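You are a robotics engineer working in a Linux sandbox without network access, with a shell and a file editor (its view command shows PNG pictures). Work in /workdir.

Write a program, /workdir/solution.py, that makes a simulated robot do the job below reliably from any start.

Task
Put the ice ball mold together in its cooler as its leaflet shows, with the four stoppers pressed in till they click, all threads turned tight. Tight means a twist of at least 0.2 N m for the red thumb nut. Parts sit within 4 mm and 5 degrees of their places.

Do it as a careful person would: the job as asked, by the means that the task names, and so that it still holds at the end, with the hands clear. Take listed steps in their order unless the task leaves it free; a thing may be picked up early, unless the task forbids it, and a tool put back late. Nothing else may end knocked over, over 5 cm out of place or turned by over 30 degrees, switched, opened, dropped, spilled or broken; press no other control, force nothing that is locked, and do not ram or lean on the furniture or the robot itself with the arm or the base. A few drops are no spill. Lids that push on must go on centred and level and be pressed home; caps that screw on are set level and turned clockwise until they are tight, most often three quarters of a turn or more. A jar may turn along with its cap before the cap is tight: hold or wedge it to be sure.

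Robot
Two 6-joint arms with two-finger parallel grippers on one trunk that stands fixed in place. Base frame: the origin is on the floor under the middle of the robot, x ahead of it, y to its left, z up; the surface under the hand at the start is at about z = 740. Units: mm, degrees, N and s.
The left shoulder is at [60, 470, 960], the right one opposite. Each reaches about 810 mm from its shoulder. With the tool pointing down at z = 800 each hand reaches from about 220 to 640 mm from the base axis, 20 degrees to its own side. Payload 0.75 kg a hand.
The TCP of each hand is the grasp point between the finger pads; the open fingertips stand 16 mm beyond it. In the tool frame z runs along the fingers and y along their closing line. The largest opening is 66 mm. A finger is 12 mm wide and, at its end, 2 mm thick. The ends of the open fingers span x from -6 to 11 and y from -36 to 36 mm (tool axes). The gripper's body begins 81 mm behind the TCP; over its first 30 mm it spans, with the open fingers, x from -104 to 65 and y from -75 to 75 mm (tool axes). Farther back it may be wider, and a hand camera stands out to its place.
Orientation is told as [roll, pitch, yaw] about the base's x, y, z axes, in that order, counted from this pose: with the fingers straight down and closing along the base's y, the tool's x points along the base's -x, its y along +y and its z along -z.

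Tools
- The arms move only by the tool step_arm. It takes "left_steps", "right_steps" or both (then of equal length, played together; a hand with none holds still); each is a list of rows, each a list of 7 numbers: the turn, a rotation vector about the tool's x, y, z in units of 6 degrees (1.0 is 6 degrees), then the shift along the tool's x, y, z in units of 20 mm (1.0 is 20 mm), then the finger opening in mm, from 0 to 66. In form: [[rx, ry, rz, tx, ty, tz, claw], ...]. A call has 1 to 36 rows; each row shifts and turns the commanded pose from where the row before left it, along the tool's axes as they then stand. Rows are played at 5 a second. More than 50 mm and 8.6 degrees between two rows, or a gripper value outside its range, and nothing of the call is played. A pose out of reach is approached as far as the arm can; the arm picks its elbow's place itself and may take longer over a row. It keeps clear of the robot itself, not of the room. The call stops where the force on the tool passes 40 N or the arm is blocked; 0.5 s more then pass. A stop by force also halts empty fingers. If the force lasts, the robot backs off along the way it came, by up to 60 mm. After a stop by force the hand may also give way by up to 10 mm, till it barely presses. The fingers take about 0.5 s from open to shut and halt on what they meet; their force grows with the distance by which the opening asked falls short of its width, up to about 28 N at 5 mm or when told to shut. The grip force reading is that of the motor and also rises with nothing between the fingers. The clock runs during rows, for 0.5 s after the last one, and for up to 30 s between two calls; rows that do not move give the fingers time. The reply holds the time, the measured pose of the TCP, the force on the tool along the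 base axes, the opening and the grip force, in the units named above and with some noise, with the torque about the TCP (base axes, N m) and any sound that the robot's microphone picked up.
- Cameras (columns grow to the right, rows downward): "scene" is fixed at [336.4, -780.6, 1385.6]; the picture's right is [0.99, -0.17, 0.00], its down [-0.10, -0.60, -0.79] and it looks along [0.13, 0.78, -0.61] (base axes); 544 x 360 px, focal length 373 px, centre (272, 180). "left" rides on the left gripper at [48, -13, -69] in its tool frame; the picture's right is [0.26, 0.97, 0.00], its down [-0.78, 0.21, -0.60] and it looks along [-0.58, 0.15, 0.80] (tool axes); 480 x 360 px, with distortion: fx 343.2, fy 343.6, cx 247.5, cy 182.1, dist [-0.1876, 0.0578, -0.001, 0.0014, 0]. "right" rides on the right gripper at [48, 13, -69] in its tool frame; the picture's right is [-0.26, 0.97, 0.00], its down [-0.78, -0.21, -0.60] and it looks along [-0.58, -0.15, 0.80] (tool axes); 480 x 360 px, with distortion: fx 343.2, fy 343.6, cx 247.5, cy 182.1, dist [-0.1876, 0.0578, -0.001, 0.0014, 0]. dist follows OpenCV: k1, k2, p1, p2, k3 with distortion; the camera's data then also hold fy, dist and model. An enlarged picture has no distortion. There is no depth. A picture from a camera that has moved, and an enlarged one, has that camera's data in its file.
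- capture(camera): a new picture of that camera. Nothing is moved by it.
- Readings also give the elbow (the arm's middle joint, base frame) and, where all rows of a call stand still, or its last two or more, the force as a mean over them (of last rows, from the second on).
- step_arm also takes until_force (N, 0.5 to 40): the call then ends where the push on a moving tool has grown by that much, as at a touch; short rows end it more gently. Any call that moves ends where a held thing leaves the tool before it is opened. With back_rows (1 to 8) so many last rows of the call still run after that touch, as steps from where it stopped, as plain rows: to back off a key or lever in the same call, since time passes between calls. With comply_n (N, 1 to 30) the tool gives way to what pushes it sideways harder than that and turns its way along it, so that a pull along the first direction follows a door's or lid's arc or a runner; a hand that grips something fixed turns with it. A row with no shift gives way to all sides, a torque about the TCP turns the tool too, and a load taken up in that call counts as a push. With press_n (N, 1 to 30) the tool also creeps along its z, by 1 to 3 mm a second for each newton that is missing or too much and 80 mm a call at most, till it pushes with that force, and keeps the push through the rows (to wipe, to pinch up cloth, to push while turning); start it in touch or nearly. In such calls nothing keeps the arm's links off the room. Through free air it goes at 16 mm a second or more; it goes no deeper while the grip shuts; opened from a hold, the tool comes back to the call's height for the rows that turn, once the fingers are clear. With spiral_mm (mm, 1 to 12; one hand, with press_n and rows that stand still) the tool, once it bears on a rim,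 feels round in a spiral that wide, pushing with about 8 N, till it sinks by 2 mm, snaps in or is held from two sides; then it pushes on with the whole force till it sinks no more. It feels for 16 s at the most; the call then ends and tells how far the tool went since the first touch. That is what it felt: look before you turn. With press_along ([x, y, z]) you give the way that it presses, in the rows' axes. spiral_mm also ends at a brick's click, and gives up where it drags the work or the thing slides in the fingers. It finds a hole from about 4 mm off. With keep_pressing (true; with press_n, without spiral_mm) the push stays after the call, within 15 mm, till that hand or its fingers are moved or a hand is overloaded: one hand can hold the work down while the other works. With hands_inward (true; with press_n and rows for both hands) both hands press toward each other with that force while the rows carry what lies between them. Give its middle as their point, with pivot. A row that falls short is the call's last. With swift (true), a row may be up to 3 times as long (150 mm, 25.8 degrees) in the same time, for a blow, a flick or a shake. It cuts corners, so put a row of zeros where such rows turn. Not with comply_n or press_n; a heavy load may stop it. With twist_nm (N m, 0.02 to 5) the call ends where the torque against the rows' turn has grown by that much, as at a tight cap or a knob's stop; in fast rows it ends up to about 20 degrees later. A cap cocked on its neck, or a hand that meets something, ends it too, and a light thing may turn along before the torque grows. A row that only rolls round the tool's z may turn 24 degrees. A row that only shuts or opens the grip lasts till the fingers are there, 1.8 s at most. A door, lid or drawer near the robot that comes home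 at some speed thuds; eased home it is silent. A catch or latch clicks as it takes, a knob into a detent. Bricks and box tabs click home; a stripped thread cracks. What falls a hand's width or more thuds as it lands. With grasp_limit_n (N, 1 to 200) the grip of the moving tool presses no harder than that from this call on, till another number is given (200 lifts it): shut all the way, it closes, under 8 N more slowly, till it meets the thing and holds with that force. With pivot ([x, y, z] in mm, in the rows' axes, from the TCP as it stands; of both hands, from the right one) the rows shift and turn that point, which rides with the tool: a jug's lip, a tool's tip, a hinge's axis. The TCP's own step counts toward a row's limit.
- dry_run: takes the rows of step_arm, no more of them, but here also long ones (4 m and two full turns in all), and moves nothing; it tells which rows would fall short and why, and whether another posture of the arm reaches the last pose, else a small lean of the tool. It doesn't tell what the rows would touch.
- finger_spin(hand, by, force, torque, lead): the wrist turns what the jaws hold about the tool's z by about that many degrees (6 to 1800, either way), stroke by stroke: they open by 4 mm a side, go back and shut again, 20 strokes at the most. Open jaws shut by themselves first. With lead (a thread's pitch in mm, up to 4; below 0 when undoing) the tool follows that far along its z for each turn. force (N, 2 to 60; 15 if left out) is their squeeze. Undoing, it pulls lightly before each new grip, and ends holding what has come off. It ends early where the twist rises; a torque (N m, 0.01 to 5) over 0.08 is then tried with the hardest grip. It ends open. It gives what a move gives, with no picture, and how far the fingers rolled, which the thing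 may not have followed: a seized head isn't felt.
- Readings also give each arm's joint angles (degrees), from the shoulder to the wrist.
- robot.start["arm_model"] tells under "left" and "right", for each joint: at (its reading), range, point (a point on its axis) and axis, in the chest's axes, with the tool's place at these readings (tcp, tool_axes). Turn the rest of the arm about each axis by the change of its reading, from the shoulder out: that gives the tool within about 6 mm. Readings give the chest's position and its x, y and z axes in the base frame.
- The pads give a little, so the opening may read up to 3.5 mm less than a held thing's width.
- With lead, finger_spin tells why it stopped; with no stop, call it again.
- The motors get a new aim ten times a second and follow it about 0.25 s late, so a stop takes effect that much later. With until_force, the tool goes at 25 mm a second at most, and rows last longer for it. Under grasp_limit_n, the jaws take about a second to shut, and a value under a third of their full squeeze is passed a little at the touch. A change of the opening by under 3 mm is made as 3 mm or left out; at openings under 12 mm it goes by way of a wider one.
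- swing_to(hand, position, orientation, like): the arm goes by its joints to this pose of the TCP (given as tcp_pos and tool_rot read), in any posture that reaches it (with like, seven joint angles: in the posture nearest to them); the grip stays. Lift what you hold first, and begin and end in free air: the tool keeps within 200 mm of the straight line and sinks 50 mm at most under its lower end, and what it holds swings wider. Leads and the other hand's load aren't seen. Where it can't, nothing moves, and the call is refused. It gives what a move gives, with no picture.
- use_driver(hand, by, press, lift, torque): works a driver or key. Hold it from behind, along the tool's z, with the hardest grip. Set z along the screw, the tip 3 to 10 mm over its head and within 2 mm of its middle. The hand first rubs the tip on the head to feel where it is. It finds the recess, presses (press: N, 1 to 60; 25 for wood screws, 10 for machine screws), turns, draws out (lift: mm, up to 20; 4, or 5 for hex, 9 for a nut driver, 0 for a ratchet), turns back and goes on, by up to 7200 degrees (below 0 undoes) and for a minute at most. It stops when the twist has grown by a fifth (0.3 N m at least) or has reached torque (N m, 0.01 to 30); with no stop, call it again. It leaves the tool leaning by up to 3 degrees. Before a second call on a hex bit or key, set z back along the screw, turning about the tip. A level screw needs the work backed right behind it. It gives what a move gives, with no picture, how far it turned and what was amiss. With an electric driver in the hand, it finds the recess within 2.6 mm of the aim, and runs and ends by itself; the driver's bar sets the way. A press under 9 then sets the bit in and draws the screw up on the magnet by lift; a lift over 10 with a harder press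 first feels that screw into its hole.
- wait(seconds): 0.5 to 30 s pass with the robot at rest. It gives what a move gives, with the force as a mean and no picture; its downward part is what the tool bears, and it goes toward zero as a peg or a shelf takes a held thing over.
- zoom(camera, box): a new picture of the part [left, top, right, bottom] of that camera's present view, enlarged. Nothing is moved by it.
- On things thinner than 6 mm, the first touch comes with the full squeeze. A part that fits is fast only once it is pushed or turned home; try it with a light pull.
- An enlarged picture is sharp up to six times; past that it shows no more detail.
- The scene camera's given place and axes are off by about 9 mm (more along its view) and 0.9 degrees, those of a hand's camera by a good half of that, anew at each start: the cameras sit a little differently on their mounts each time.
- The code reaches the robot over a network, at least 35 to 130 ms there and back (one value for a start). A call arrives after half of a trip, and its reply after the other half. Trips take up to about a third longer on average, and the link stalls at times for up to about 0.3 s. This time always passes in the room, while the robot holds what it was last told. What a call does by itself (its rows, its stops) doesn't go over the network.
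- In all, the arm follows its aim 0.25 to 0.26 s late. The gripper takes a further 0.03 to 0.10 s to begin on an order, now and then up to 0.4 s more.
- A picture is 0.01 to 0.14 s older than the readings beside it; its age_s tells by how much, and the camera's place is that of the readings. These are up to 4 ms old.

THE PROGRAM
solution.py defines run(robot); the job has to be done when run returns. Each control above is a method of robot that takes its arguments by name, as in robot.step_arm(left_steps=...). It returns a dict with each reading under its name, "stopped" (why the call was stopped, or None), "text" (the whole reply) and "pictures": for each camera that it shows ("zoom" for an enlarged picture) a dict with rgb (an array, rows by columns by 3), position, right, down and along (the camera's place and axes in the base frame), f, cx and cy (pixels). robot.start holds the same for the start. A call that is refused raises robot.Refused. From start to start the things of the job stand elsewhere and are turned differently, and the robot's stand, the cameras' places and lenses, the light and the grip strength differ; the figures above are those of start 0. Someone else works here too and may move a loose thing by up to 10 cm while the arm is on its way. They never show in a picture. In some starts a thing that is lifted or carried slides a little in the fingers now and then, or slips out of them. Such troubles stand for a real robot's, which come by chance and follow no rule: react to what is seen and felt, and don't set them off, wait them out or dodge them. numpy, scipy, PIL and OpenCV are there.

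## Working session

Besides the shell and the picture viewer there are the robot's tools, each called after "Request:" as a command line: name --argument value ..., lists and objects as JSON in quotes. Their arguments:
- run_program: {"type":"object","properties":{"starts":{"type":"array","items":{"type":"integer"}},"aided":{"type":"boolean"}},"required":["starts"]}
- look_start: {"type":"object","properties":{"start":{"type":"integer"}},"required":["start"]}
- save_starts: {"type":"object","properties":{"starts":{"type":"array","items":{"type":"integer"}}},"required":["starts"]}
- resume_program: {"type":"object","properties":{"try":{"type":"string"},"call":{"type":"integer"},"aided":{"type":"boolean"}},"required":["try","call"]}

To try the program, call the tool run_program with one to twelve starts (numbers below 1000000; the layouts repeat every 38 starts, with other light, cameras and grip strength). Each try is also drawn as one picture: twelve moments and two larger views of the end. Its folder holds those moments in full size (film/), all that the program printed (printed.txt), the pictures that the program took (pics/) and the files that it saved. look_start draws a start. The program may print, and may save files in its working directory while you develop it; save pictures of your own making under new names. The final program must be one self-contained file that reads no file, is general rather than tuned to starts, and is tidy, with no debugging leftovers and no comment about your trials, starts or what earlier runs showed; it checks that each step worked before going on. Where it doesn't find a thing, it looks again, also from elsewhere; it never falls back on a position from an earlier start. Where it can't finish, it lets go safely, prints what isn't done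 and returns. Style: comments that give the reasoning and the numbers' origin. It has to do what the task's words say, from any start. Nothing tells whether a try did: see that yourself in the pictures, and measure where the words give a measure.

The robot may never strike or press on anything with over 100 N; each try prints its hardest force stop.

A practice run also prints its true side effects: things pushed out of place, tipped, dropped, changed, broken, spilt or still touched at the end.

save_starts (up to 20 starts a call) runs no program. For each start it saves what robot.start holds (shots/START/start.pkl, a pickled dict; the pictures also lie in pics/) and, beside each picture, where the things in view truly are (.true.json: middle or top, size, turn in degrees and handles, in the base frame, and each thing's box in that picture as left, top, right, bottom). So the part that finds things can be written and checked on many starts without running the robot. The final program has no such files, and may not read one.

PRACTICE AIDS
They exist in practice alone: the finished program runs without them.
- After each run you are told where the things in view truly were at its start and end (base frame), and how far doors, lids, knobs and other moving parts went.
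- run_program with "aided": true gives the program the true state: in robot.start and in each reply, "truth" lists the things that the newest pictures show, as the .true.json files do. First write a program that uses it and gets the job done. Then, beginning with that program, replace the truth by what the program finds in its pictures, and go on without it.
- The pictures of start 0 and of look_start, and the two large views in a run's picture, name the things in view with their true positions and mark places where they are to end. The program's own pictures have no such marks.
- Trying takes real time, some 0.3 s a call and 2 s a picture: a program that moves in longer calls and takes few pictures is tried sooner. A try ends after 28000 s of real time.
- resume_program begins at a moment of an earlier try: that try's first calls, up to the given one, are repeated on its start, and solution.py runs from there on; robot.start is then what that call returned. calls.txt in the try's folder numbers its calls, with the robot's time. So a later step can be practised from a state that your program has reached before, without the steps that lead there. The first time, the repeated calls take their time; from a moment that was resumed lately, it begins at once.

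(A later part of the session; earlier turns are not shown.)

```bash
cd /workdir/dev && ls -la . src && wc -l src/*.py && cat build.sh shim.py x2.py mock.py ed.py dbg.py util.py
```

```text
.:
total 42548
drwxr-xr-x 4 agent agent     4096 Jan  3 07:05 .
drwxr-xr-x 8 agent agent     4096 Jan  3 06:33 ..
-rw-r--r-- 1 agent agent     1264 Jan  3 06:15 D.json
-rw-r--r-- 1 agent agent    65423 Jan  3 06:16 ba0.pkl
-rw-r--r-- 1 agent agent    66955 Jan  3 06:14 ba1.pkl
-rw-r--r-- 1 agent agent    65776 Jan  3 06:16 ba34.pkl
-rw-r--r-- 1 agent agent    66788 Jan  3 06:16 ba8.pkl
-rw-r--r-- 1 agent agent     1607 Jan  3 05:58 base0.py
-rw-r--r-- 1 agent agent       46 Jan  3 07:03 build.sh
-rw-r--r-- 1 agent agent    63013 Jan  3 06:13 cams0.pkl
-rw-r--r-- 1 agent agent    63013 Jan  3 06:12 cams1.pkl
-rw-r--r-- 1 agent agent    63013 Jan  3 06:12 cams34.pkl
-rw-r--r-- 1 agent agent    63013 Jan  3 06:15 cams8.pkl
-rw-r--r-- 1 agent agent      951 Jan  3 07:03 dbg.py
-rw-r--r-- 1 agent agent     2151 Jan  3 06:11 dims.py
-rw-r--r-- 1 agent agent     1458 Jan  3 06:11 e1.py
-rw-r--r-- 1 agent agent     2889 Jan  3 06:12 e2.py
-rw-r--r-- 1 agent agent     1750 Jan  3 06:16 e3.py
-rw-r--r-- 1 agent agent     1003 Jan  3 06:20 e4.py
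-rw-r--r-- 1 agent agent      854 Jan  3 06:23 e5.py
-rw-r--r-- 1 agent agent      976 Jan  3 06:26 e6.py
-rw-r--r-- 1 agent agent     1535 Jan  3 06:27 e7.py
-rw-r--r-- 1 agent agent     2144 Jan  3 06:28 e8.py
-rw-r--r-- 1 agent agent     2225 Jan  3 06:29 e9.py
-rw-r--r-- 1 agent agent      278 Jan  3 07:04 ed.py
-rw-r--r-- 1 agent agent     1570 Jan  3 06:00 exp_common.py
-rw-r--r-- 1 agent agent 35748074 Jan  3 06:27 fing.pkl
-rw-r--r-- 1 agent agent     3901 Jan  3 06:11 fit0.py
-rw-r--r-- 1 agent agent  2379687 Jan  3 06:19 kin.pkl
-rw-r--r-- 1 agent agent    61259 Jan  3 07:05 lib.py
-rw-r--r-- 1 agent agent     6003 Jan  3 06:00 lib0.py
-rw-r--r-- 1 agent agent    16810 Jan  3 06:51 lib1.py
-rw-r--r-- 1 agent agent     1382 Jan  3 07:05 mock.py
-rw-r--r-- 1 agent agent  4687514 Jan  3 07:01 mos.pkl
-rw-r--r-- 1 agent agent     1787 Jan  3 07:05 shim.py
drwxr-xr-x 2 agent agent     4096 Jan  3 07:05 src
-rw-r--r-- 1 agent agent      528 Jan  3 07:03 t.py
-rw-r--r-- 1 agent agent      268 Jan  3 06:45 t2.py
-rw-r--r-- 1 agent agent     1459 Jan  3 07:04 t3.py
-rw-r--r-- 1 agent agent     1011 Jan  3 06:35 util.py
drwxr-xr-x 2 agent agent     4096 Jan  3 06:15 v
-rw-r--r-- 1 agent agent     1775 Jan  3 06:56 x1.py
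-rw-r--r-- 1 agent agent      431 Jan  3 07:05 x2.py

src:
total 84
drwxr-xr-x 2 agent agent  4096 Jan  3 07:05 .
drwxr-xr-x 4 agent agent  4096 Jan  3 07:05 ..
-rw-r--r-- 1 agent agent   210 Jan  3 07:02 00_head.py
-rw-r--r-- 1 agent agent  2167 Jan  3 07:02 10_geom.py
-rw-r--r-- 1 agent agent  2868 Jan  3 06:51 20_kin.py
-rw-r--r-- 1 agent agent  6538 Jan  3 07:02 30_shape.py
-rw-r--r-- 1 agent agent  5868 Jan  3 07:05 35_kinds.py
-rw-r--r-- 1 agent agent 15228 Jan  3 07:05 40_view.py
-rw-r--r-- 1 agent agent 14342 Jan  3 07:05 50_world.py
-rw-r--r-- 1 agent agent 11734 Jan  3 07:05 60_arm.py
-rw-r--r-- 1 agent agent  1353 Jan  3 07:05 70_survey.py
    9 src/00_head.py
   94 src/10_geom.py
   62 src/20_kin.py
  128 src/30_shape.py
  128 src/35_kinds.py
  274 src/40_view.py
  287 src/50_world.py
  252 src/60_arm.py
   35 src/70_survey.py
 1269 total
cd /workdir/dev; cat src/*.py dbg.py > lib.py

# ---- dev shim
import json, traceback
cv2.setNumThreads(1)
class Rec:
    def __init__(s,robot): s.r=robot; s.start=robot.start; s.Refused=robot.Refused; s.n=0; s.log=[]; s.t=0; s.truth=robot.start.get('truth')
    def __getattr__(s,name):
        if name.startswith('__'): raise AttributeError(name)
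        def f(**kw):
            s.n+=1; r=getattr(s.r,name)(**kw); s.t=r.get('t',s.t); s.last=r; s.truth=r.get('truth') or s.truth
            s.log.append((name,kw,{k:v for k,v in r.items() if k!='pictures'}))
            extra={k:v for k,v in r.items() if v and not k.startswith(('left','right','chest')) and k not in('t','text','pictures','truth')}
            if extra and name!='zoom': say('  [%s]'%name,extra)
            return r
        return f
REC=None; LOG=None
def say(*a):
    global LOG
    if REC is None: return print(*a)
    LOG=LOG or open('log.txt','w'); print('%4d %4.0f'%(REC.n,REC.t),*a,file=LOG,flush=True)
_look=Arm.look; _sight0=Glance._sight
def _sg(self,t,within=np.inf):
    f=_sight0(self,t,within); s=f[0]
    if within==np.inf and s.share>.3 and (s.support<.5 or s.fill<.3 or s.surprise>25): say('    miss %s share %.2f sup %.2f fill %.2f sur %.0f'%(t,s.share,s.support,s.fill,s.surprise))
    return f
Glance._sight=_sg
def look(self,*a,**k):
    w=self.world; c=w.cov; before=pickle.dumps(w)
    g=_look(self,*a,**k); p=REC.last['pictures']['zoom']; os.makedirs('g',exist_ok=True); g.n=REC.n
    pickle.dump((before,self.hand,{k:(cv2.imencode('.png',v)[1] if k=='rgb' else v) for k,v in p.items()}),open('g/%04d.pkl'%REC.n,'wb'))
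    return g
Arm.look=look
Arm.__getstate__=lambda s:{k:v for k,v in s.__dict__.items() if k!='robot'}
def dump(w):
    for t in w.known(): T=w.where(t); say('   ',t,T[:3,3],round(heading(T[:,0]),1),round(lean_of(T),1))
def run(robot):
    global REC
    REC=Rec(robot); w=World(); arms=[Arm(REC,w,h) for h in ('right','left')]; s=Survey(w,arms)
    s.first_look(); dump(w)
    a=arms[1]
    for t in w.all(STOPPER,NUT):
        if t.pose is not None:
            c=apply(t.pose,t.shape.middle)
            if a.view(c,200,roll=0): a.look(c,70)
    print('missing',[t for t in w.all(*PARTS) if t.pose is None],w.finger_fits,'cpu',time.process_time())
# kinematics-only stand-in, to catch crashes before a real run
import sys; sys.path.insert(0,'/workdir'); import solution as S, numpy as np, pickle, os
class M:
    class Refused(Exception): pass
    def __init__(s,n):
        s.start=pickle.load(open(f'/workdir/shots/{n}/start.pkl','rb')); s.T={h:S.forward(h,S.read_joints(s.start,h))[0] for h in S.SIDE}; s.g=dict.fromkeys(S.SIDE,66); s.t=0
    def rep(s):
        r={'stopped':None,'t':s.t,'text':''}
        for h in S.SIDE:
            q=S.inverse(h,s.T[h]); k=-S.SIDE[h]
            r.update({h+'_joint angles':list(np.insert(q*(k,1,1,k,1,k),2,0)),h+'_tcp_pos':s.T[h][:3,3],h+'_finger_gap':s.g[h],h+'_tool_rot':S.Rotation.from_matrix((s.T[h]@S.inv(S.FINGERS_DOWN))[:3,:3]).as_euler('xyz',degrees=True)})
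        return r
    def step_arm(s,**kw):
        for h in S.SIDE:
            for r in kw.get(h+'_steps',[]):
                r=np.array(r); assert S.norm(r[:3])*6<8.6 and S.norm(r[3:6])*20<50; s.T[h]=s.T[h]@S.pose(r[3:6]*20,r[:3]*6); s.g[h]=r[6]; s.t+=.2
        s.t+=.6; return s.rep()
    def swing_to(s,**kw): return s.rep()
    def zoom(s,camera,box):
        print(round(s.t),camera,s.T[camera][:3,3],S.inverse(camera,s.T[camera])); return {'pictures':{'zoom':dict(rgb=np.zeros((360,480,3),np.uint8),f=295,cx=240,cy=180)}}
os.makedirs('/tmp/mock',exist_ok=True); os.chdir('/tmp/mock'); S.run(M(int(sys.argv[1])))
def sub(f,a,b):
    p='/workdir/dev/'+f; s=open(p).read(); assert s.count(a)==1,(s.count(a),a); open(p,'w').write(s.replace(a,b))
def span(f,a,b,new):
    p='/workdir/dev/'+f; s=open(p).read(); i=s.index(a); j=s.index(b,i+1) if b else len(s); open(p,'w').write(s[:i]+new+s[j:])
import pickle, time, sys, os
np.set_printoptions(precision=2, suppress=True, linewidth=200)
def overlay(g,rgb,k=1):
    im=cv2.resize(np.ascontiguousarray(rgb),None,fx=k,fy=k,interpolation=cv2.INTER_CUBIC); w=g.world; back=inv(g.camera); K=[(t,back@w.where(t)) for t in w.known() if g.in_frame(t)]
    for t,T in K:
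        s=Sighting.__new__(Sighting); s.view,s.shape,s.pose=g.view,t.shape,T; s.others=[(o.shape,inv(U)) for o,U in K if o is not t and o.kind not in BOARDS and norm(U[:3,3]-T[:3,3])<t.shape.reach+o.shape.reach+60]
        s._choose_edges(); U=g.view.project(apply(T,t.shape.point[s.index]))
        for u,o in zip(U,s.outline): cv2.circle(im,tuple(np.round((u+0.5)*k-0.5).astype(int).tolist()),0 if k<2 else 1,((0,255,0) if t.seen else (255,0,0)) if o else (255,0,255),-1)
    cs,_=cv2.findContours(cv2.resize(g.view.clear,None,fx=k,fy=k),cv2.RETR_LIST,cv2.CHAIN_APPROX_SIMPLE); cv2.drawContours(im,cs,-1,(255,255,0),1)
    return im
import cv2, numpy as np
def sheet(ims, cols, name='a'):
    H=max(i.shape[0] for i in ims); W=max(i.shape[1] for i in ims)
    ims=[cv2.copyMakeBorder(i,0,H-i.shape[0],0,W-i.shape[1],0) for i in ims]
    while len(ims)%cols: ims.append(np.zeros_like(ims[0]))
    cv2.imwrite(f'/workdir/dev/v/{name}.png',np.vstack([np.hstack(ims[i:i+cols]) for i in range(0,len(ims),cols)])[:,:,::-1])
def plot(series,size=(400,400),title='',lines=True):
    im=np.full((size[1],size[0],3),255,np.uint8); P=np.vstack([np.column_stack(s) for s in series]); lo,hi=P.min(0),P.max(0)
    for s,c in zip(series,[(255,0,0),(0,0,255),(0,150,0),(200,0,200),(0,0,0),(255,140,0)]*9):
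        p=((np.column_stack(s)-lo)/(hi-lo+1e-9)*(np.array(size)-40)+20); p[:,1]=size[1]-p[:,1]; p=p.astype(np.int32)
        if lines: cv2.polylines(im,[p],False,(190,190,190),1)
        for u in p: cv2.circle(im,tuple(map(int,u)),2,c,-1)
    cv2.putText(im,'%s x %.2f..%.2f y %.2f..%.2f'%(title,lo[0],hi[0],lo[1],hi[1]),(3,12),0,0.4,(0,0,0)); return im
```

```bash
cd /workdir/dev && cat src/00_head.py src/10_geom.py src/20_kin.py src/30_shape.py
```

```text
"""Puts the ice ball mold together in its cooler."""

from functools import cached_property, lru_cache
from itertools import product

import cv2
import numpy as np
from scipy.spatial.transform import Rotation

# ----------------------------------------------------------------------------
# Poses. All are 4x4 matrices; lengths are in mm and angles in degrees.
# ----------------------------------------------------------------------------

RAD = np.pi / 180
UP = np.array([0.0, 0.0, 1.0])
norm = np.linalg.norm


def pose(position=(0, 0, 0), rotvec=(0, 0, 0)):
    T = np.eye(4)
    T[:3, :3] = cv2.Rodrigues(np.asarray(rotvec, float) * RAD)[0]
    T[:3, 3] = position
    return T


def frame(x, y, z, origin=(0, 0, 0)):
    T = np.eye(4)
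    T[:3] = np.column_stack([x, y, z, origin])
    return T


def rot_x(angle):
    return pose(rotvec=(angle, 0, 0))


def rot_y(angle):
    return pose(rotvec=(0, angle, 0))


def rot_z(angle):
    return pose(rotvec=(0, 0, angle))


def inv(T):
    out = np.eye(4)
    out[:3, :3] = T[:3, :3].T
    out[:3, 3] = -T[:3, :3].T @ T[:3, 3]
    return out


def apply(T, points):
    return np.asarray(points, float) @ T[:3, :3].T + T[:3, 3]


def rotvec_of(T):
    return Rotation.from_matrix(T[:3, :3]).as_rotvec() / RAD


def nudged(T, step):
    """T shifted by step[:3] and turned about its own origin by step[3:], in outer axes."""
    out = pose(rotvec=step[3:]) @ T
    out[:3, 3] = T[:3, 3] + step[:3]
    return out


def difference(A, B):
    """The step for which nudged(B, step) is A."""
    return np.concatenate([A[:3, 3] - B[:3, 3], rotvec_of(A @ inv(B))])


def carried(offset):
    """The matrix that retells a small step about one point as the step of a point at offset."""
    out = np.eye(6)
    out[:3, 3:] = np.cross(np.eye(3), offset).T * RAD
    return out


def turned(T):
    """The matrix that retells a small step in T's axes in the outer axes."""
    return np.kron(np.eye(2), T[:3, :3])


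def raised(T, height):
    return pose((0, 0, height)) @ T


def unit(v):
    return v / np.maximum(norm(v, axis=-1, keepdims=True), 1e-9)


def wrap(angle, period=360.0):
    return (angle + period / 2) % period - period / 2


def heading(v):
    return np.arctan2(v[1], v[0]) / RAD


def lean_of(T):
    """The angle between a pose's z axis and the vertical."""
    return np.arccos(np.clip(T[2, 2], -1, 1)) / RAD


# ----------------------------------------------------------------------------
# The arm. Lengths and ranges are those of robot.start["arm_model"]; the left
# arm's waist and roll joints count the other way round.
# ----------------------------------------------------------------------------

SIDE = {"left": 1, "right": -1}
SHOULDER = {hand: np.array([60.0, 470.0 * s, 960.0]) for hand, s in SIDE.items()}
UPPER_ARM, ELBOW_CRANK, FOREARM, WRIST_TO_TCP = 305.85, 11.23, 300.0, 199.8
JOINT_LOW = np.array([-175.0, -104.0, 2.0, -175.0, -105.0, -175.0])
JOINT_HIGH = np.array([175.0, 70.0, 178.0, 175.0, 126.0, 175.0])
JOINT_AXIS = (2, 1, 1, 0, 1, 0)
FINGERS_DOWN = rot_y(180)
LINKS = (np.eye(4), rot_y(ELBOW_CRANK - 90), pose((UPPER_ARM, 0, 0), (0, -ELBOW_CRANK, 0)),
         pose((FOREARM, 0, 0)), np.eye(4), np.eye(4))
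FLANGE = pose((WRIST_TO_TCP, 0, 0), (0, 90, 0))


def forward(hand, q):
    """The tool's pose and its Jacobian (mm and degrees for each degree of a joint)."""
    T = pose(SHOULDER[hand])
    axes, points = np.zeros((6, 3)), np.zeros((6, 3))
    for j, (link, axis) in enumerate(zip(LINKS, JOINT_AXIS)):
        T = T @ link @ pose(rotvec=np.eye(3)[axis] * q[j])
        axes[j], points[j] = T[:3, axis], T[:3, 3]
    T = T @ FLANGE
    return T, np.vstack([np.cross(axes, T[:3, 3] - points).T * RAD, axes.T])


def weight_torques(q, T, J):
    """N m about each joint, with the arm's mass lumped at the elbow, the wrist and the TCP."""
    elbow = UPPER_ARM * np.sin((q[1] + ELBOW_CRANK) * RAD) * np.eye(6)[1]
    wrist = -(carried(-WRIST_TO_TCP * T[:3, 2]) @ J)[2] / RAD
    return 9.81e-3 * (0.8 * elbow + 0.82 * wrist - 0.36 * J[2] / RAD)


def wrist_of(hand, T):
    """From the shoulder to the point where the three wrist axes meet."""
    return T[:3, 3] - WRIST_TO_TCP * T[:3, 2] - SHOULDER[hand]


def inverse(hand, T):
    """Joint angles with the elbow up and the wrist bent down; a stretched arm if too far."""
    w = wrist_of(hand, T)
    d = min(norm(w), UPPER_ARM + FOREARM - 1e-6)
    bend = np.arccos((d * d - UPPER_ARM ** 2 - FOREARM ** 2) / (2 * UPPER_ARM * FOREARM))
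    rise = np.arctan2(w[2], norm(w[:2])) + np.arcsin(FOREARM * np.sin(bend) / d)
    q = [heading(w), 90 - rise / RAD - ELBOW_CRANK, bend / RAD + ELBOW_CRANK]
    W = inv(rot_z(q[0]) @ rot_y(q[1] + q[2] - 90)) @ T @ inv(FLANGE)
    return np.array(q + [np.arctan2(W[1, 0], -W[2, 0]) / RAD,
                         np.arccos(np.clip(W[0, 0], -1, 1)) / RAD,
                         np.arctan2(W[0, 1], W[0, 2]) / RAD])


def tool_pose(position, azimuth, lean=0.0, roll=0.0):
    """Fingers down, their tips leaning toward the azimuth, then rolled about their own axis."""
    return pose(position) @ rot_z(azimuth) @ rot_y(-lean) @ FINGERS_DOWN @ rot_z(roll)


def bearing(hand, position):
    return heading(np.asarray(position)[:2] - SHOULDER[hand][:2])


# ----------------------------------------------------------------------------
# Solid models. Every part is a few profiles swept round a circle or a
# rectangle, and is the same when mirrored in x or in y.
# ----------------------------------------------------------------------------


class Sweep:
    """A profile of (radius, height) corners, given anticlockwise round the material.

    With `longer` it is swept round a rectangle whose half sides are radius + longer and
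    radius. The profile's two ends make no edges. A bore takes material away instead.
    """

    CELL, MARGIN = 0.25, 20.0

    def __init__(self, profile, longer=None, at=(0, 0), bore=False):
        self.profile = np.array(profile, float)
        self.longer, self.at, self.bore = longer, np.array(at, float), bore
        size = ((self.profile.max(0) + 2 * self.MARGIN) / self.CELL).astype(int)
        corners = np.round((self.profile + self.MARGIN) / self.CELL).astype(np.int32)
        corners[self.profile[:, 0] == 0, 0] = 0
        inside = cv2.fillPoly(np.zeros(size[::-1], np.uint8), [corners], 1)
        self.field = self.CELL * (cv2.distanceTransform(1 - inside, cv2.DIST_L2, 5)
                                  - cv2.distanceTransform(inside, cv2.DIST_L2, 5))

    def radius_of(self, points):
        x, y = np.abs(points[..., 0]) - self.at[0], np.abs(points[..., 1]) - self.at[1]
        return np.sqrt(x * x + y * y) if self.longer is None else np.maximum(x - self.longer, y)

    def distance(self, points):
        r = self.radius_of(points)
        if self.bore:
            return self.profile[1, 0] - r
        rows, cols = self.field.shape
        col = np.clip((r + self.MARGIN) / self.CELL + 0.5, 0, cols - 1)
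        row = np.clip((points[..., 2] + self.MARGIN) / self.CELL + 0.5, 0, rows - 1)
        return self.field[row.astype(int), col.astype(int)]

    def outline(self, radius):
        """Points round the sweep at one radius, their outward directions and their spacing."""
        if self.longer is None:
            angle = np.arange(72) * 5 * RAD
            out = np.column_stack([np.cos(angle), np.sin(angle), 0 * angle])
            return radius * out, out, radius * 5 * RAD
        half = np.array([radius + self.longer, radius, 0])
        points, outs = [], []
        for out in np.array([(1, 0, 0), (0, 1, 0), (-1, 0, 0), (0, -1, 0)], float):
            along = np.cross(UP, out)
            n = int(max(abs(along @ half) - 2.5, 0) / 1.5)
            points += [out * half + along * 1.5 * k for k in range(-n, n + 1)]
            outs += [out] * (2 * n + 1)
        return np.array(points), np.array(outs), 1.5

    def edges(self):
        """Rows of point, direction, the normals of the two faces that meet there, and length."""
        def rows(point, direction, one, other, length):
            columns = np.broadcast_arrays(point, direction, one, other)
            return np.column_stack(list(columns) + [np.full(len(columns[0]), length)])

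        found = []
        slope = unit(np.diff(self.profile, axis=0))
        for k, (radius, height) in enumerate(self.profile[1:-1]):
            points, out, spacing = self.outline(radius)
            one, other = (out * dz - UP * dr for dr, dz in slope[k:k + 2])
            found.append(rows(points + UP * height, np.cross(UP, out), one, other, spacing))
        sides = 72 if self.longer is None else 4
        angle = np.arange(sides) * 2 * np.pi / sides
        out = np.column_stack([np.cos(angle), np.sin(angle), 0 * angle])
        nxt = np.roll(out, -1, axis=0)
        corner = unit(out + nxt) if self.longer is None else out + nxt
        for a, b, (dr, dz) in zip(self.profile, self.profile[1:], slope):
            n = int(norm(b - a) / 1.5) if abs(dz) > 0.2 else 0
            for k in range(n):
                radius, height = a + (b - a) * (k + 0.5) / n
                points = corner * (radius + np.array([self.longer or 0, 0, 0])) + UP * height
                found.append(rows(points, unit(corner * dr + UP * dz), out * dz - UP * dr,
                                  nxt * dz - UP * dr, norm(b - a) / n))
        found = np.vstack(found)
        places = sorted({(sx * self.at[0], sy * self.at[1]) for sx in (1, -1) for sy in (1, -1)})
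        return np.vstack([found + np.r_[place, np.zeros(11)] for place in places])


class Shape:
    """A part's solid: its distance field, and its edges as a camera sees them."""

    def __init__(self, *sweeps):
        self.sweeps = sweeps
        edges = np.vstack([sweep.edges() for sweep in sweeps])
        self.point, self.direction, self.one, self.other = np.split(edges[:, :12], 4, axis=1)
        self.length = edges[:, 12]
        self.outward = unit(self.one + self.other)
        self.sharp = np.sum(self.one * self.other, axis=1) < 0.8
        self.height = self.point[:, 2].max()
        self.bounds = np.array([self.point.min(axis=0) - 1, self.point.max(axis=0) + 1])
        self.middle = UP * self.height / 2
        self.reach = norm(self.point - self.middle, axis=1).max()

    def distance(self, points):
        """Signed distance of points from the solid, true up to about 20 mm."""
        d = np.full(points.shape[:-1], np.inf)
        for sweep in self.sweeps:
            d = (np.maximum if sweep.bore else np.minimum)(d, sweep.distance(points))
        return d

    def hides(self, points, eye, margin=0.0):
        """Which points have this solid between them and the eye, by marching along the rays."""
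        ray = unit(eye - points) + 1e-9
        walls = (self.bounds[:, None] - points) / ray
        begin = np.maximum(walls.min(axis=0).max(axis=1), 0)
        end = walls.max(axis=0).min(axis=1)
        near = np.flatnonzero(end > begin)
        hidden = np.zeros(len(points), bool)
        if len(near):
            counts = ((end - begin)[near] / 1.2).astype(int) + 1
            which = np.repeat(near, counts)
            steps = 1.2 * (np.arange(len(which)) - np.repeat(np.cumsum(counts) - counts, counts))
            marched = points[which] + ray[which] * (begin[which] + steps)[:, None]
            hidden[which[self.distance(marched) < margin]] = True
        return hidden

    def facing(self, eye):
        """Edges that show from the eye unless something hides them, and which are outlines."""
        one = np.sum((eye - self.point) * self.one, axis=1) > 0
        other = np.sum((eye - self.point) * self.other, axis=1) > 0
        index = np.flatnonzero((one != other) | (one & other & self.sharp))
        return index, (one != other)[index]
```

```bash
cd /workdir/dev && cat src/35_kinds.py src/40_view.py
```

```text
# ----------------------------------------------------------------------------
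# The kit. Sizes were measured in the cameras' pictures. A part's origin is the
# middle of its underside, and its x axis runs along its tab or through its rods.
# ----------------------------------------------------------------------------

TABLE, BOARD, TRUNK_FRONT = 740.0, 8.0, 130.0
MOLD_AT, ROD_AT = (34.0, 34.0), (61.0, 0.0)


class Kind:
    """A sort of thing. It looks the same after a turn by `period`, which is 0 if it is round.

    `rests` are the ways it can lie, each as its tilt and its origin's height over the ground.
    """

    def __init__(self, name, colour, period, *sweeps, rests=((0, 0),)):
        self.name, self.colour, self.period, self.rests = name, colour, period, rests
        self.shape = Shape(*sweeps)
        self.body = sweeps[0]
        radii, heights = self.body.profile.T
        self.radius = radii.max()
        self.levels = heights[radii == self.radius]

    def __repr__(self):
        return self.name


def block(radius, bottom, top, longer=None, at=(0, 0)):
    return Sweep([(0, bottom), (radius, bottom), (radius, top), (0, top)], longer, at)


def bore(radius, top, at):
    return Sweep([(radius + 1, top), (radius, top), (radius, 0), (radius + 1, 0)], None, at, True)


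COOLER = Kind("cooler", "teal", 90,
              Sweep([(0, 0), (85, 0), (85, 48), (75.3, 48), (75.3, 56), (72.4, 56), (72.4, 10),
                     (0, 10)], 0))
PAN = Kind("water pan", "white", 180,
           Sweep([(0, 0), (71, 0), (71, 30), (69, 30), (69, 2), (0, 2)], 0),
           block(5.6, 2, 28.3, 13.8))
CARRIER = Kind("carrier", "grey", 180,
               block(71, 0, 5.7, 0), bore(18.6, 5.7, MOLD_AT), block(6.6, 5.7, 39.3),
               Sweep([(0, 5.7), (3, 5.7), (3, 81), (2, 82), (0, 82)], at=ROD_AT))
CUP = Kind("cup", "blue", 0,
           Sweep([(0, 0), (18, 0), (18, 5.5), (28, 5.5), (28, 29.4), (24.3, 29.4), (24.3, 36),
                  (21.3, 36), (20, 26), (0, 14)]),
           rests=((0, 0), (90, 28), (180, 36)))
DOME = Kind("dome", "white", 0,
            Sweep([(0, 0), (28, 0), (28, 18.6), (27.1, 21), (23.8, 28), (21, 32.2), (8.1, 32.2),
                   (8.1, 45), (3.8, 45), (3.8, 30)]),
            rests=((0, 0), (90, 28)))
PLATE = Kind("clamp plate", "black", 180,
             block(50, 0, 5, 20), bore(8.8, 5, MOLD_AT), bore(3.7, 5, ROD_AT),
             block(5.1, 5, 26, 12.2))
NUT = Kind("thumb nut", "red", 0,
           Sweep([(3.4, 0), (7.9, 0), (7.9, 6), (12.9, 6), (12.9, 15.3), (3.4, 15.3), (3.4, 0.1)]),
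           rests=((0, 0), (90, 13), (180, 15.3)))
STOPPER = Kind("stopper", "orange", 0,
               Sweep([(0, 0), (3, 0), (4, 2), (4, 10.4), (8, 10.4), (8, 22), (7, 23), (0, 23)]),
               rests=((0, 2), (90, 8), (180, 23)))
HOOD = Kind("hood", "teal", 90,
            Sweep([(0, 86), (76, 86), (76, 0), (85, 0), (85, 95.2), (0, 95.2)], 0),
            Sweep([(0, 95.2), (8.6, 95.2), (8.6, 104), (15.7, 106), (15.7, 118), (13.7, 120),
                   (0, 120)]))
SMALL_BOARD = Kind("small board", "birch", 180, block(120, 0, BOARD, 15))
LARGE_BOARD = Kind("large board", "birch", 180, block(160, 0, BOARD, 20))
SOCKET = Kind("socket", None, 0, Sweep([(0, 0), (8.7, 0), (8.7, 12), (5, 12), (5, 2), (0, 2)]))
BOARDS = (SMALL_BOARD, LARGE_BOARD)
KIT = {COOLER: 1, PAN: 1, CARRIER: 1, PLATE: 1, HOOD: 1, CUP: 4, DOME: 4, NUT: 2, STOPPER: 4,
       SMALL_BOARD: 1, LARGE_BOARD: 1, SOCKET: 4}


# ----------------------------------------------------------------------------
# The gripper, in tool axes. The fingers are wedges whose tips toe in a little.
# ----------------------------------------------------------------------------

FINGERTIP, WIDE_OPEN = 16.0, 66.0


def finger_point(gap, side, back, across, out):
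    """`back` mm behind the tip; `across` runs from 0 to 1 along x, `out` from pad to back."""
    x = (1 - across) * (-1.1 - 0.355 * back) + across * (8.8 + 0.2 * back)
    y = gap / 2 + (1 - out) * 0.1 * back + out * (2 + 0.435 * back)
    return np.array([x, side * y, FINGERTIP - back])


def box_skin(*spans):
    """Points about 12 mm apart on a box."""
    grid = np.array(list(product(*(np.linspace(a, b, int((b - a) / 12) + 2) for a, b in spans))))
    return grid[((grid == grid.min(0)) | (grid == grid.max(0))).any(axis=1)]


@lru_cache(maxsize=None)
def finger_skin(gap, side):
    rim = [(a, o) for a in np.linspace(0, 1, 5) for o in (0, 1)] + [(0, 0.5), (1, 0.5)]
    return np.array([finger_point(gap, side, back, across, out) for across, out in rim
                     for back in (0, 3, 6, 10, 15, 20, 26, 33, 41, 50, 60, 70, 82)])


# The fingers' rail, a bracket behind it, the hand's camera and the wrist, each 5 mm oversize.
HAND_BODY = (box_skin((-33, 41), (-80, 80), (-106, -76)), box_skin((-117, -20), (-27, 27), (-150, -90)),
             box_skin((25, 70), (-35, 35), (-105, -55)), box_skin((-35, 35), (-40, 40), (-230, -106)))


class FingerEdges:
    """The edges that outline both fingertips in the hand's own camera; used like a Shape."""

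    middle = UP * FINGERTIP

    def __init__(self, gap):
        ends = [((2, 0, 0), (26, 0, 0), (-1, 0, 0)), ((2, 1, 1), (26, 1, 1), (1, 1, 0)),
                ((0, 0.15, 0), (0, 0.85, 0), (0, -1, 0))]
        rows = []
        for side, (a, b, out) in product((1, -1), ends):
            a, b = finger_point(gap, side, *a), finger_point(gap, side, *b)
            rows += [np.r_[point, unit(b - a), np.multiply(out, (1, side, 1))]
                     for point in np.linspace(a, b, int(norm(b - a)))]
        self.point, self.direction, self.outward = np.split(np.array(rows), 3, axis=1)
        self.length = np.ones(len(rows))

    def facing(self, eye):
        return np.arange(len(self.point)), self.length > 0

    def hides(self, points, eye):
        return np.zeros(len(points), bool)


# ----------------------------------------------------------------------------
# Pictures. Colour tells roughly where a thing is; its edges tell exactly.
# ----------------------------------------------------------------------------


def ramp(value, none, full):
    return np.clip((value - none) / (full - none), 0, 1)


class View:
    """One picture without distortion. Points are given in the camera's axes."""

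    def __init__(self, picture):
        self.f = picture["f"]
        self.centre = np.array([picture["cx"], picture["cy"]]) - 0.5
        self.image = cv2.GaussianBlur(np.asarray(picture["rgb"], np.float32), (0, 0), 0.7)
        self.size = np.array(self.image.shape[1::-1])
        self.clear = np.zeros(self.image.shape[:2], np.uint8)
        self.clear[4:-4, 4:-4] = 1
        self.clear[max(int(self.centre[1] + 0.44 * self.f), 0):] = 0   # the camera's own housing

    def project(self, points):
        return self.f * points[..., :2] / np.maximum(points[..., 2:], 1.0) + self.centre

    def cover(self, points, margin):
        """Blanks out what a convex body hides, and `margin` pixels round it."""
        points = points[points[:, 2] > 5]
        if len(points) > 2:
            hull = cv2.convexHull(np.clip(self.project(points), -2e4, 2e4).astype(np.int32))
            cv2.fillConvexPoly(self.clear, hull, 0)
            cv2.polylines(self.clear, [hull], True, 0, 2 * int(margin) + 1)

    @staticmethod
    def sample(layer, pixels, how=cv2.INTER_LINEAR):
        grid = np.clip(pixels, -2e4, 2e4).astype(np.float32)
        if grid.ndim == 3:
            return cv2.remap(layer, grid, None, how, borderMode=cv2.BORDER_REPLICATE)
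        return View.sample(layer, grid[None], how)[0] if len(grid) else layer[0, :0]

    @cached_property
    def colours(self):
        """For each colour, how much each pixel looks like it (0 to 1).

        The limits are log ratios to green, which shade and exposure leave alone. They lie
        midway between the kit's colours and the wood's, which is at about 0.27 and -0.32.
        """
        log = np.log(cv2.GaussianBlur(self.image, (0, 0), 0.7) + 8)
        light, red, blue = log[..., 1], log[..., 0] - log[..., 1], log[..., 2] - log[..., 1]
        warm = red - blue
        wood = (abs(red - 0.27) < 0.2) & (abs(blue + 0.34) < 0.2) & (warm > 0.3) & (light > 4.3)
        enough = wood.mean() > 0.05
        bright = light - (np.median(light[wood]) if enough else 5.0)
        wood_warm = np.clip(np.median(warm[wood]), 0.48, 0.75) if enough else 0.7
        neutral = ramp(warm - wood_warm, -0.22, -0.34) * ramp(red, -0.2, -0.1)
        teal = ramp(red, -0.04, -0.14) * ramp(blue, -0.2, -0.1) * ramp(blue, 0.26, 0.18)
        return {"teal": teal,
                "blue": ramp(red, -0.1, -0.2) * ramp(blue, 0.14, 0.24),
                "red": ramp(red, 0.38, 0.52) * ramp(red + blue, 0.15, 0.35),
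                "orange": (ramp(warm + 0.3 * ramp(self.image[..., 0], 235, 252), 0.85, 1.1)
                           * ramp(red + blue, 0.3, 0.1) * ramp(bright + red, -0.9, -0.5)),
                "white": neutral * ramp(bright, -0.3, 0.05),
                "grey": neutral * ramp(bright, -0.7, -0.4) * ramp(bright, 0.55, 0.25),
                "black": ramp(warm, 0.6, 0.4) * ramp(red, -0.2, -0.1) * ramp(bright, -0.05, -0.35),
                "birch": 0.5 + wood * (ramp(bright - 2 * (red + blue + 0.08), -0.3, 0.3) - 0.5)}

    @cached_property
    def grain(self):
        """Edge directions as doubled angles, so that light-to-dark and dark-to-light agree."""
        dx, dy = (cv2.Sobel(self.image, -1, *order) / 8 for order in ((1, 0), (0, 1)))
        xx, yy, xy = (np.einsum("ijk,ijk->ij", a, b) for a, b in ((dx, dx), (dy, dy), (dx, dy)))
        weight = self.clear / (xx + yy + 100)
        return cv2.GaussianBlur(np.dstack([(xx - yy) * weight, 2 * xy * weight]), (0, 0), 2)

    def best_shift(self, pixels, normals, colour, reach):
        """The shift within reach that lays an outline on edges with the colour just inside."""
        keep = np.linspace(0, len(pixels) - 1, min(len(pixels), 80)).astype(int)
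        pixels, normals = pixels[keep], normals[keep]
        steps = np.linspace(-reach, reach, 2 * min(int(reach / 2) + 1, 20) + 1)
        shifts = np.dstack(np.meshgrid(steps, steps)).reshape(-1, 2)
        moved = pixels + shifts[:, None]
        nx, ny = normals.T
        score = np.einsum("ijk,kj->i", self.sample(self.grain, moved), [nx * nx - ny * ny, 2 * nx * ny])
        inside, outside = (self.sample(self.colours[colour], moved + d * normals) for d in (-3, 3))
        score += 0.1 * ((inside - outside) * self.sample(self.clear, moved)).sum(axis=1)
        return shifts[np.argmax(score / len(pixels) - 0.02 * (norm(shifts, axis=1) / reach) ** 2)]

    def edges_across(self, pixels, normals, reach):
        """The four strongest edges within reach along each normal: offsets and weights."""
        steps = np.arange(-reach - 1, reach + 1.01, 0.5)
        lines = pixels[:, None] + steps[:, None] * normals[:, None]
        along = normals[:, None, ::-1] * (1, -1)
        profile = sum(self.sample(self.image, lines + a * along, cv2.INTER_CUBIC)
                      for a in (-1.5, 0, 1.5)) / 3
        slope = norm(profile[:, 2:] - profile[:, :-2], axis=2)
        before, here, after = slope[:, :-2], slope[:, 1:-1], slope[:, 2:]
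        peak = (here > before) & (here >= after)
        offset = steps[2:-2] + peak * (before - after) / np.minimum(before - 2 * here + after, -1e-6) / 4
        # A slope of 5 grey levels a pixel is about twice the cameras' grain.
        weight = peak * here ** 2 / (here ** 2 + 25) * here / (slope.max(1, keepdims=True) + 1e-6)
        best = np.argsort(-weight, axis=1)[:, :4]
        return np.take_along_axis(offset, best, 1), np.take_along_axis(weight, best, 1)


# The part of the table that the hands can get at, as spans of x and y.
WORKSPACE = ((230, 800), (-650, 650))


def likely_places(glances, kind, ground):
    """Poses, best first, where pictures show a kind's colour in the shape of its footprint.

    The colour is laid onto the levels of the body's bottom and top: only the footprint has it
    on both.
    """
    cell = min(kind.radius / 4, 4.0)
    xs, ys = (np.arange(low, high, cell) for low, high in WORKSPACE)
    layers = []
    for z in kind.levels:
        total = count = np.float32(0)
        for glance in glances:
            view, back = glance.view, inv(glance.camera)
            pixels = view.project(apply(back, UP * (ground + z)) + xs[:, None, None] * back[:3, 0]
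                                  + ys[:, None] * back[:3, 1])
            clear = view.sample(view.clear, pixels)
            total = total + clear * (view.sample(view.colours[kind.colour], pixels) - 0.5)
            count = count + clear
        layers.append(total / np.maximum(count, 1))
    carved = np.minimum(*layers)
    yaws = np.arange(0, 180 if kind.body.longer else 90, 3 if kind in BOARDS else 6) if kind.period else [0]
    scores = np.array([cv2.filter2D(carved, -1, footprint(kind, yaw, cell),
                                    borderType=cv2.BORDER_CONSTANT) for yaw in yaws])
    best, places = scores.max(axis=0), []
    while best.max() > (0.12 if kind in BOARDS else 0.3) and len(places) < KIT[kind] + 2:
        i, j = np.unravel_index(best.argmax(), best.shape)
        places.append(pose((xs[i], ys[j], ground), UP * yaws[scores[:, i, j].argmax()]))
        cv2.circle(best, (int(j), int(i)), int(1.6 * kind.radius / cell), 0, -1)
    return places


@lru_cache(maxsize=None)
def footprint(kind, yaw, cell):
    """A filter that gives the mean over a footprint less the mean over a band round it."""
    n = int((kind.shape.reach + 16) / cell) if kind.period else int(kind.radius / cell) + 3
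    x, y = np.mgrid[-n:n + 1, -n:n + 1] * cell
    points = apply(rot_z(-yaw), np.dstack([x, y, 0 * x]))
    beyond = kind.body.radius_of(points) - kind.radius
    inside, band = beyond <= 0, beyond <= 3 * cell
    for sweep in kind.shape.sweeps:
        if sweep.bore:
            inside &= sweep.distance(points) < 0
    band &= ~inside
    inside &= beyond > -40
    return (inside / inside.sum() - band / band.sum()).astype(np.float32)


class Sighting:
    """A solid's pose before the camera, found by laying its edges on those of the picture.

    `spread` is the covariance of the guess, and `others` are the solids that may hide this
    one. Afterwards `share` is how much of the outline is in view, `support` how much of that
    lies on edges, `fill` how much of it has the colour inside, and `information` the inverse
    covariance that the picture alone gives to `step`, the way from the guess to `pose`.
    """

    def __init__(self, view, shape, colour, guess, spread, others=(), within=np.inf,
                 first_reach=12):
        self.view, self.shape, self.colour, self.others = view, shape, colour, others
        self.pose, self.step, self.information = guess, np.zeros(6), np.zeros((6, 6))
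        self.share = self.support = self.fill = self.surprise = 0.0
        self.searched = False
        if not self._choose_edges():
            return
        pixels, normals, J = self._lay_out()
        reach = 3 * np.sqrt(np.mean(np.sum(J @ spread * J, axis=1)))
        scale = view.f / norm(apply(guess, shape.middle))
        if reach > max(6, 3 * scale):
            self.searched = True
            middle = np.repeat([apply(guess, shape.point[self.index].mean(axis=0))], 2, axis=0)
            M = self._jacobian(middle, np.eye(2))
            gain = spread @ M.T @ np.linalg.inv(M @ spread @ M.T + np.eye(2))
            self.step = gain @ view.best_shift(pixels[self.outline], normals[self.outline],
                                               colour, min(reach, 90, within * scale))
            reach = 2 * np.sqrt(np.mean(np.sum(J @ (spread - gain @ M @ spread) * J, axis=1)))
        # The models are true to about 0.25 mm, and an edge is found to about 0.6 pixels.
        self.blur = max(0.6, 0.25 * scale)
        stiffness = np.linalg.inv(spread)
        reach = np.clip(reach, 5 * self.blur, max(first_reach, 15 * self.blur))
        for reach in np.geomspace(reach, 3 * self.blur, 2 + int(reach / self.blur / 7)):
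            self.pose = nudged(guess, self.step)
            if norm(difference(self.pose, self.chosen_at)) > 3 and not self._choose_edges():
                return
            self._improve(stiffness, reach)
        self.pose = nudged(guess, self.step)
        self.surprise = self.step @ stiffness @ self.step
        self._judge()

    def _choose_edges(self):
        """Spreads points over the edges that are in view; tells whether there are enough."""
        view, shape, T = self.view, self.shape, self.pose
        eye = inv(T)[:3, 3]
        index, outline = shape.facing(eye)
        points = apply(T, shape.point[index])
        sideways = norm(np.cross(shape.direction[index], unit(shape.point[index] - eye)), axis=1)
        run = np.cumsum(shape.length[index] * sideways * view.f / norm(points, axis=1))
        shown = view.sample(view.clear, view.project(points)) * (points[:, 2] > 20) > 0
        spacing = max(2.5, np.diff(run, prepend=0)[shown].sum() / 250, run[-1] / 800)
        keep = np.flatnonzero(np.diff(run // spacing, prepend=0))
        keep = keep[~shape.hides(shape.point[index[keep]] + 0.5 * shape.outward[index[keep]], eye)]
        whole = outline[keep].sum()
        keep = keep[shown[keep]]
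        for other, back in self.others:
            if len(keep):
                keep = keep[~other.hides(apply(back, points[keep] - 2 * unit(points[keep])), back[:3, 3])]
        self.index, self.outline, self.spacing, self.chosen_at = index[keep], outline[keep], spacing, T
        self.share = self.outline.sum() / whole if self.outline.sum() >= 10 else 0.0
        return self.share > 0

    def _jacobian(self, points, normals):
        """How far each point's picture moves along its normal for a step of the pose."""
        slant = -np.sum(normals * points[:, :2], axis=1) / points[:, 2]
        shift = self.view.f / points[:, 2:] * np.column_stack([normals, slant])
        return np.hstack([shift, np.cross(points - self.pose[:3, 3], shift) * RAD])

    def _lay_out(self):
        points = apply(self.pose, self.shape.point[self.index])
        pixels = self.view.project(points)
        along, out = (self.view.project(points + 0.1 * way[self.index] @ self.pose[:3, :3].T) - pixels
                      for way in (self.shape.direction, self.shape.outward))
        normals = unit(along)[:, ::-1] * (1, -1)
        normals[np.sum(normals * out, axis=1) < 0] *= -1
        return pixels, normals, self._jacobian(points, normals)

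    def _improve(self, stiffness, reach):
        """Least squares in which each point's pull is shared out among the edges near it."""
        pixels, normals, J = self._lay_out()
        offsets, weights = self.view.edges_across(pixels, normals, reach)
        if reach > 4 * self.blur:
            inside = pixels[:, None] + (offsets[..., None] - 2.5) * normals[:, None]
            coloured = self.view.sample(self.view.colours[self.colour], inside)
            weights *= np.where(self.outline[:, None], 0.3 + 0.7 * coloured, 0.4)
        offsets += (J @ self.step)[:, None]
        for width in np.geomspace(reach / 2, max(reach / 5, self.blur), 6):
            miss = offsets - (J @ self.step)[:, None]
            pull = weights * np.exp(-0.5 * (miss / width) ** 2)
            # Neighbouring points err together, so about four of them count as one.
            pull /= (pull.sum(axis=1, keepdims=True) + 0.1) * 4 * width * self.blur
            self.information = J.T @ (J * pull.sum(axis=1, keepdims=True))
            self.step = self.step + np.linalg.solve(
                self.information + stiffness, J.T @ (pull * miss).sum(axis=1) - stiffness @ self.step)

    def _judge(self):
        view = self.view
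        pixels, normals, _ = self._lay_out()
        offsets, weights = view.edges_across(pixels, normals, 3 * self.blur)
        self.match = (weights * np.exp(-0.5 * (offsets / (1.5 * self.blur)) ** 2)).max(axis=1)
        self.support = self.match[self.outline].mean()
        inside = (pixels - (2 + self.blur) * normals)[self.outline]
        self.fill = view.sample(view.colours[self.colour], inside).mean()

    def merit(self):
        """How much edge and colour this pose explains, to compare it with others of the same solid."""
        if not self.share:
            return -np.inf
        view = self.view
        corners = view.project(apply(self.pose, self.shape.point[::7]))
        low, high = corners.min(axis=0), corners.max(axis=0)
        pixels = low + (high - low) * (np.mgrid[:24, :24].reshape(2, -1).T + 0.5) / 24
        far = 2000 * np.column_stack([(pixels - view.centre) / view.f, np.ones(len(pixels))])
        back = inv(self.pose)
        pixels = pixels[self.shape.hides(apply(back, far), back[:3, 3])]
        area = np.sum((2 * view.sample(view.colours[self.colour], pixels) - 1)
                      * view.sample(view.clear, pixels)) * np.prod(high - low) / 24 ** 2
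        return np.sum(self.match - 0.4) * self.spacing + 8 * np.sqrt(max(area, 0))
```

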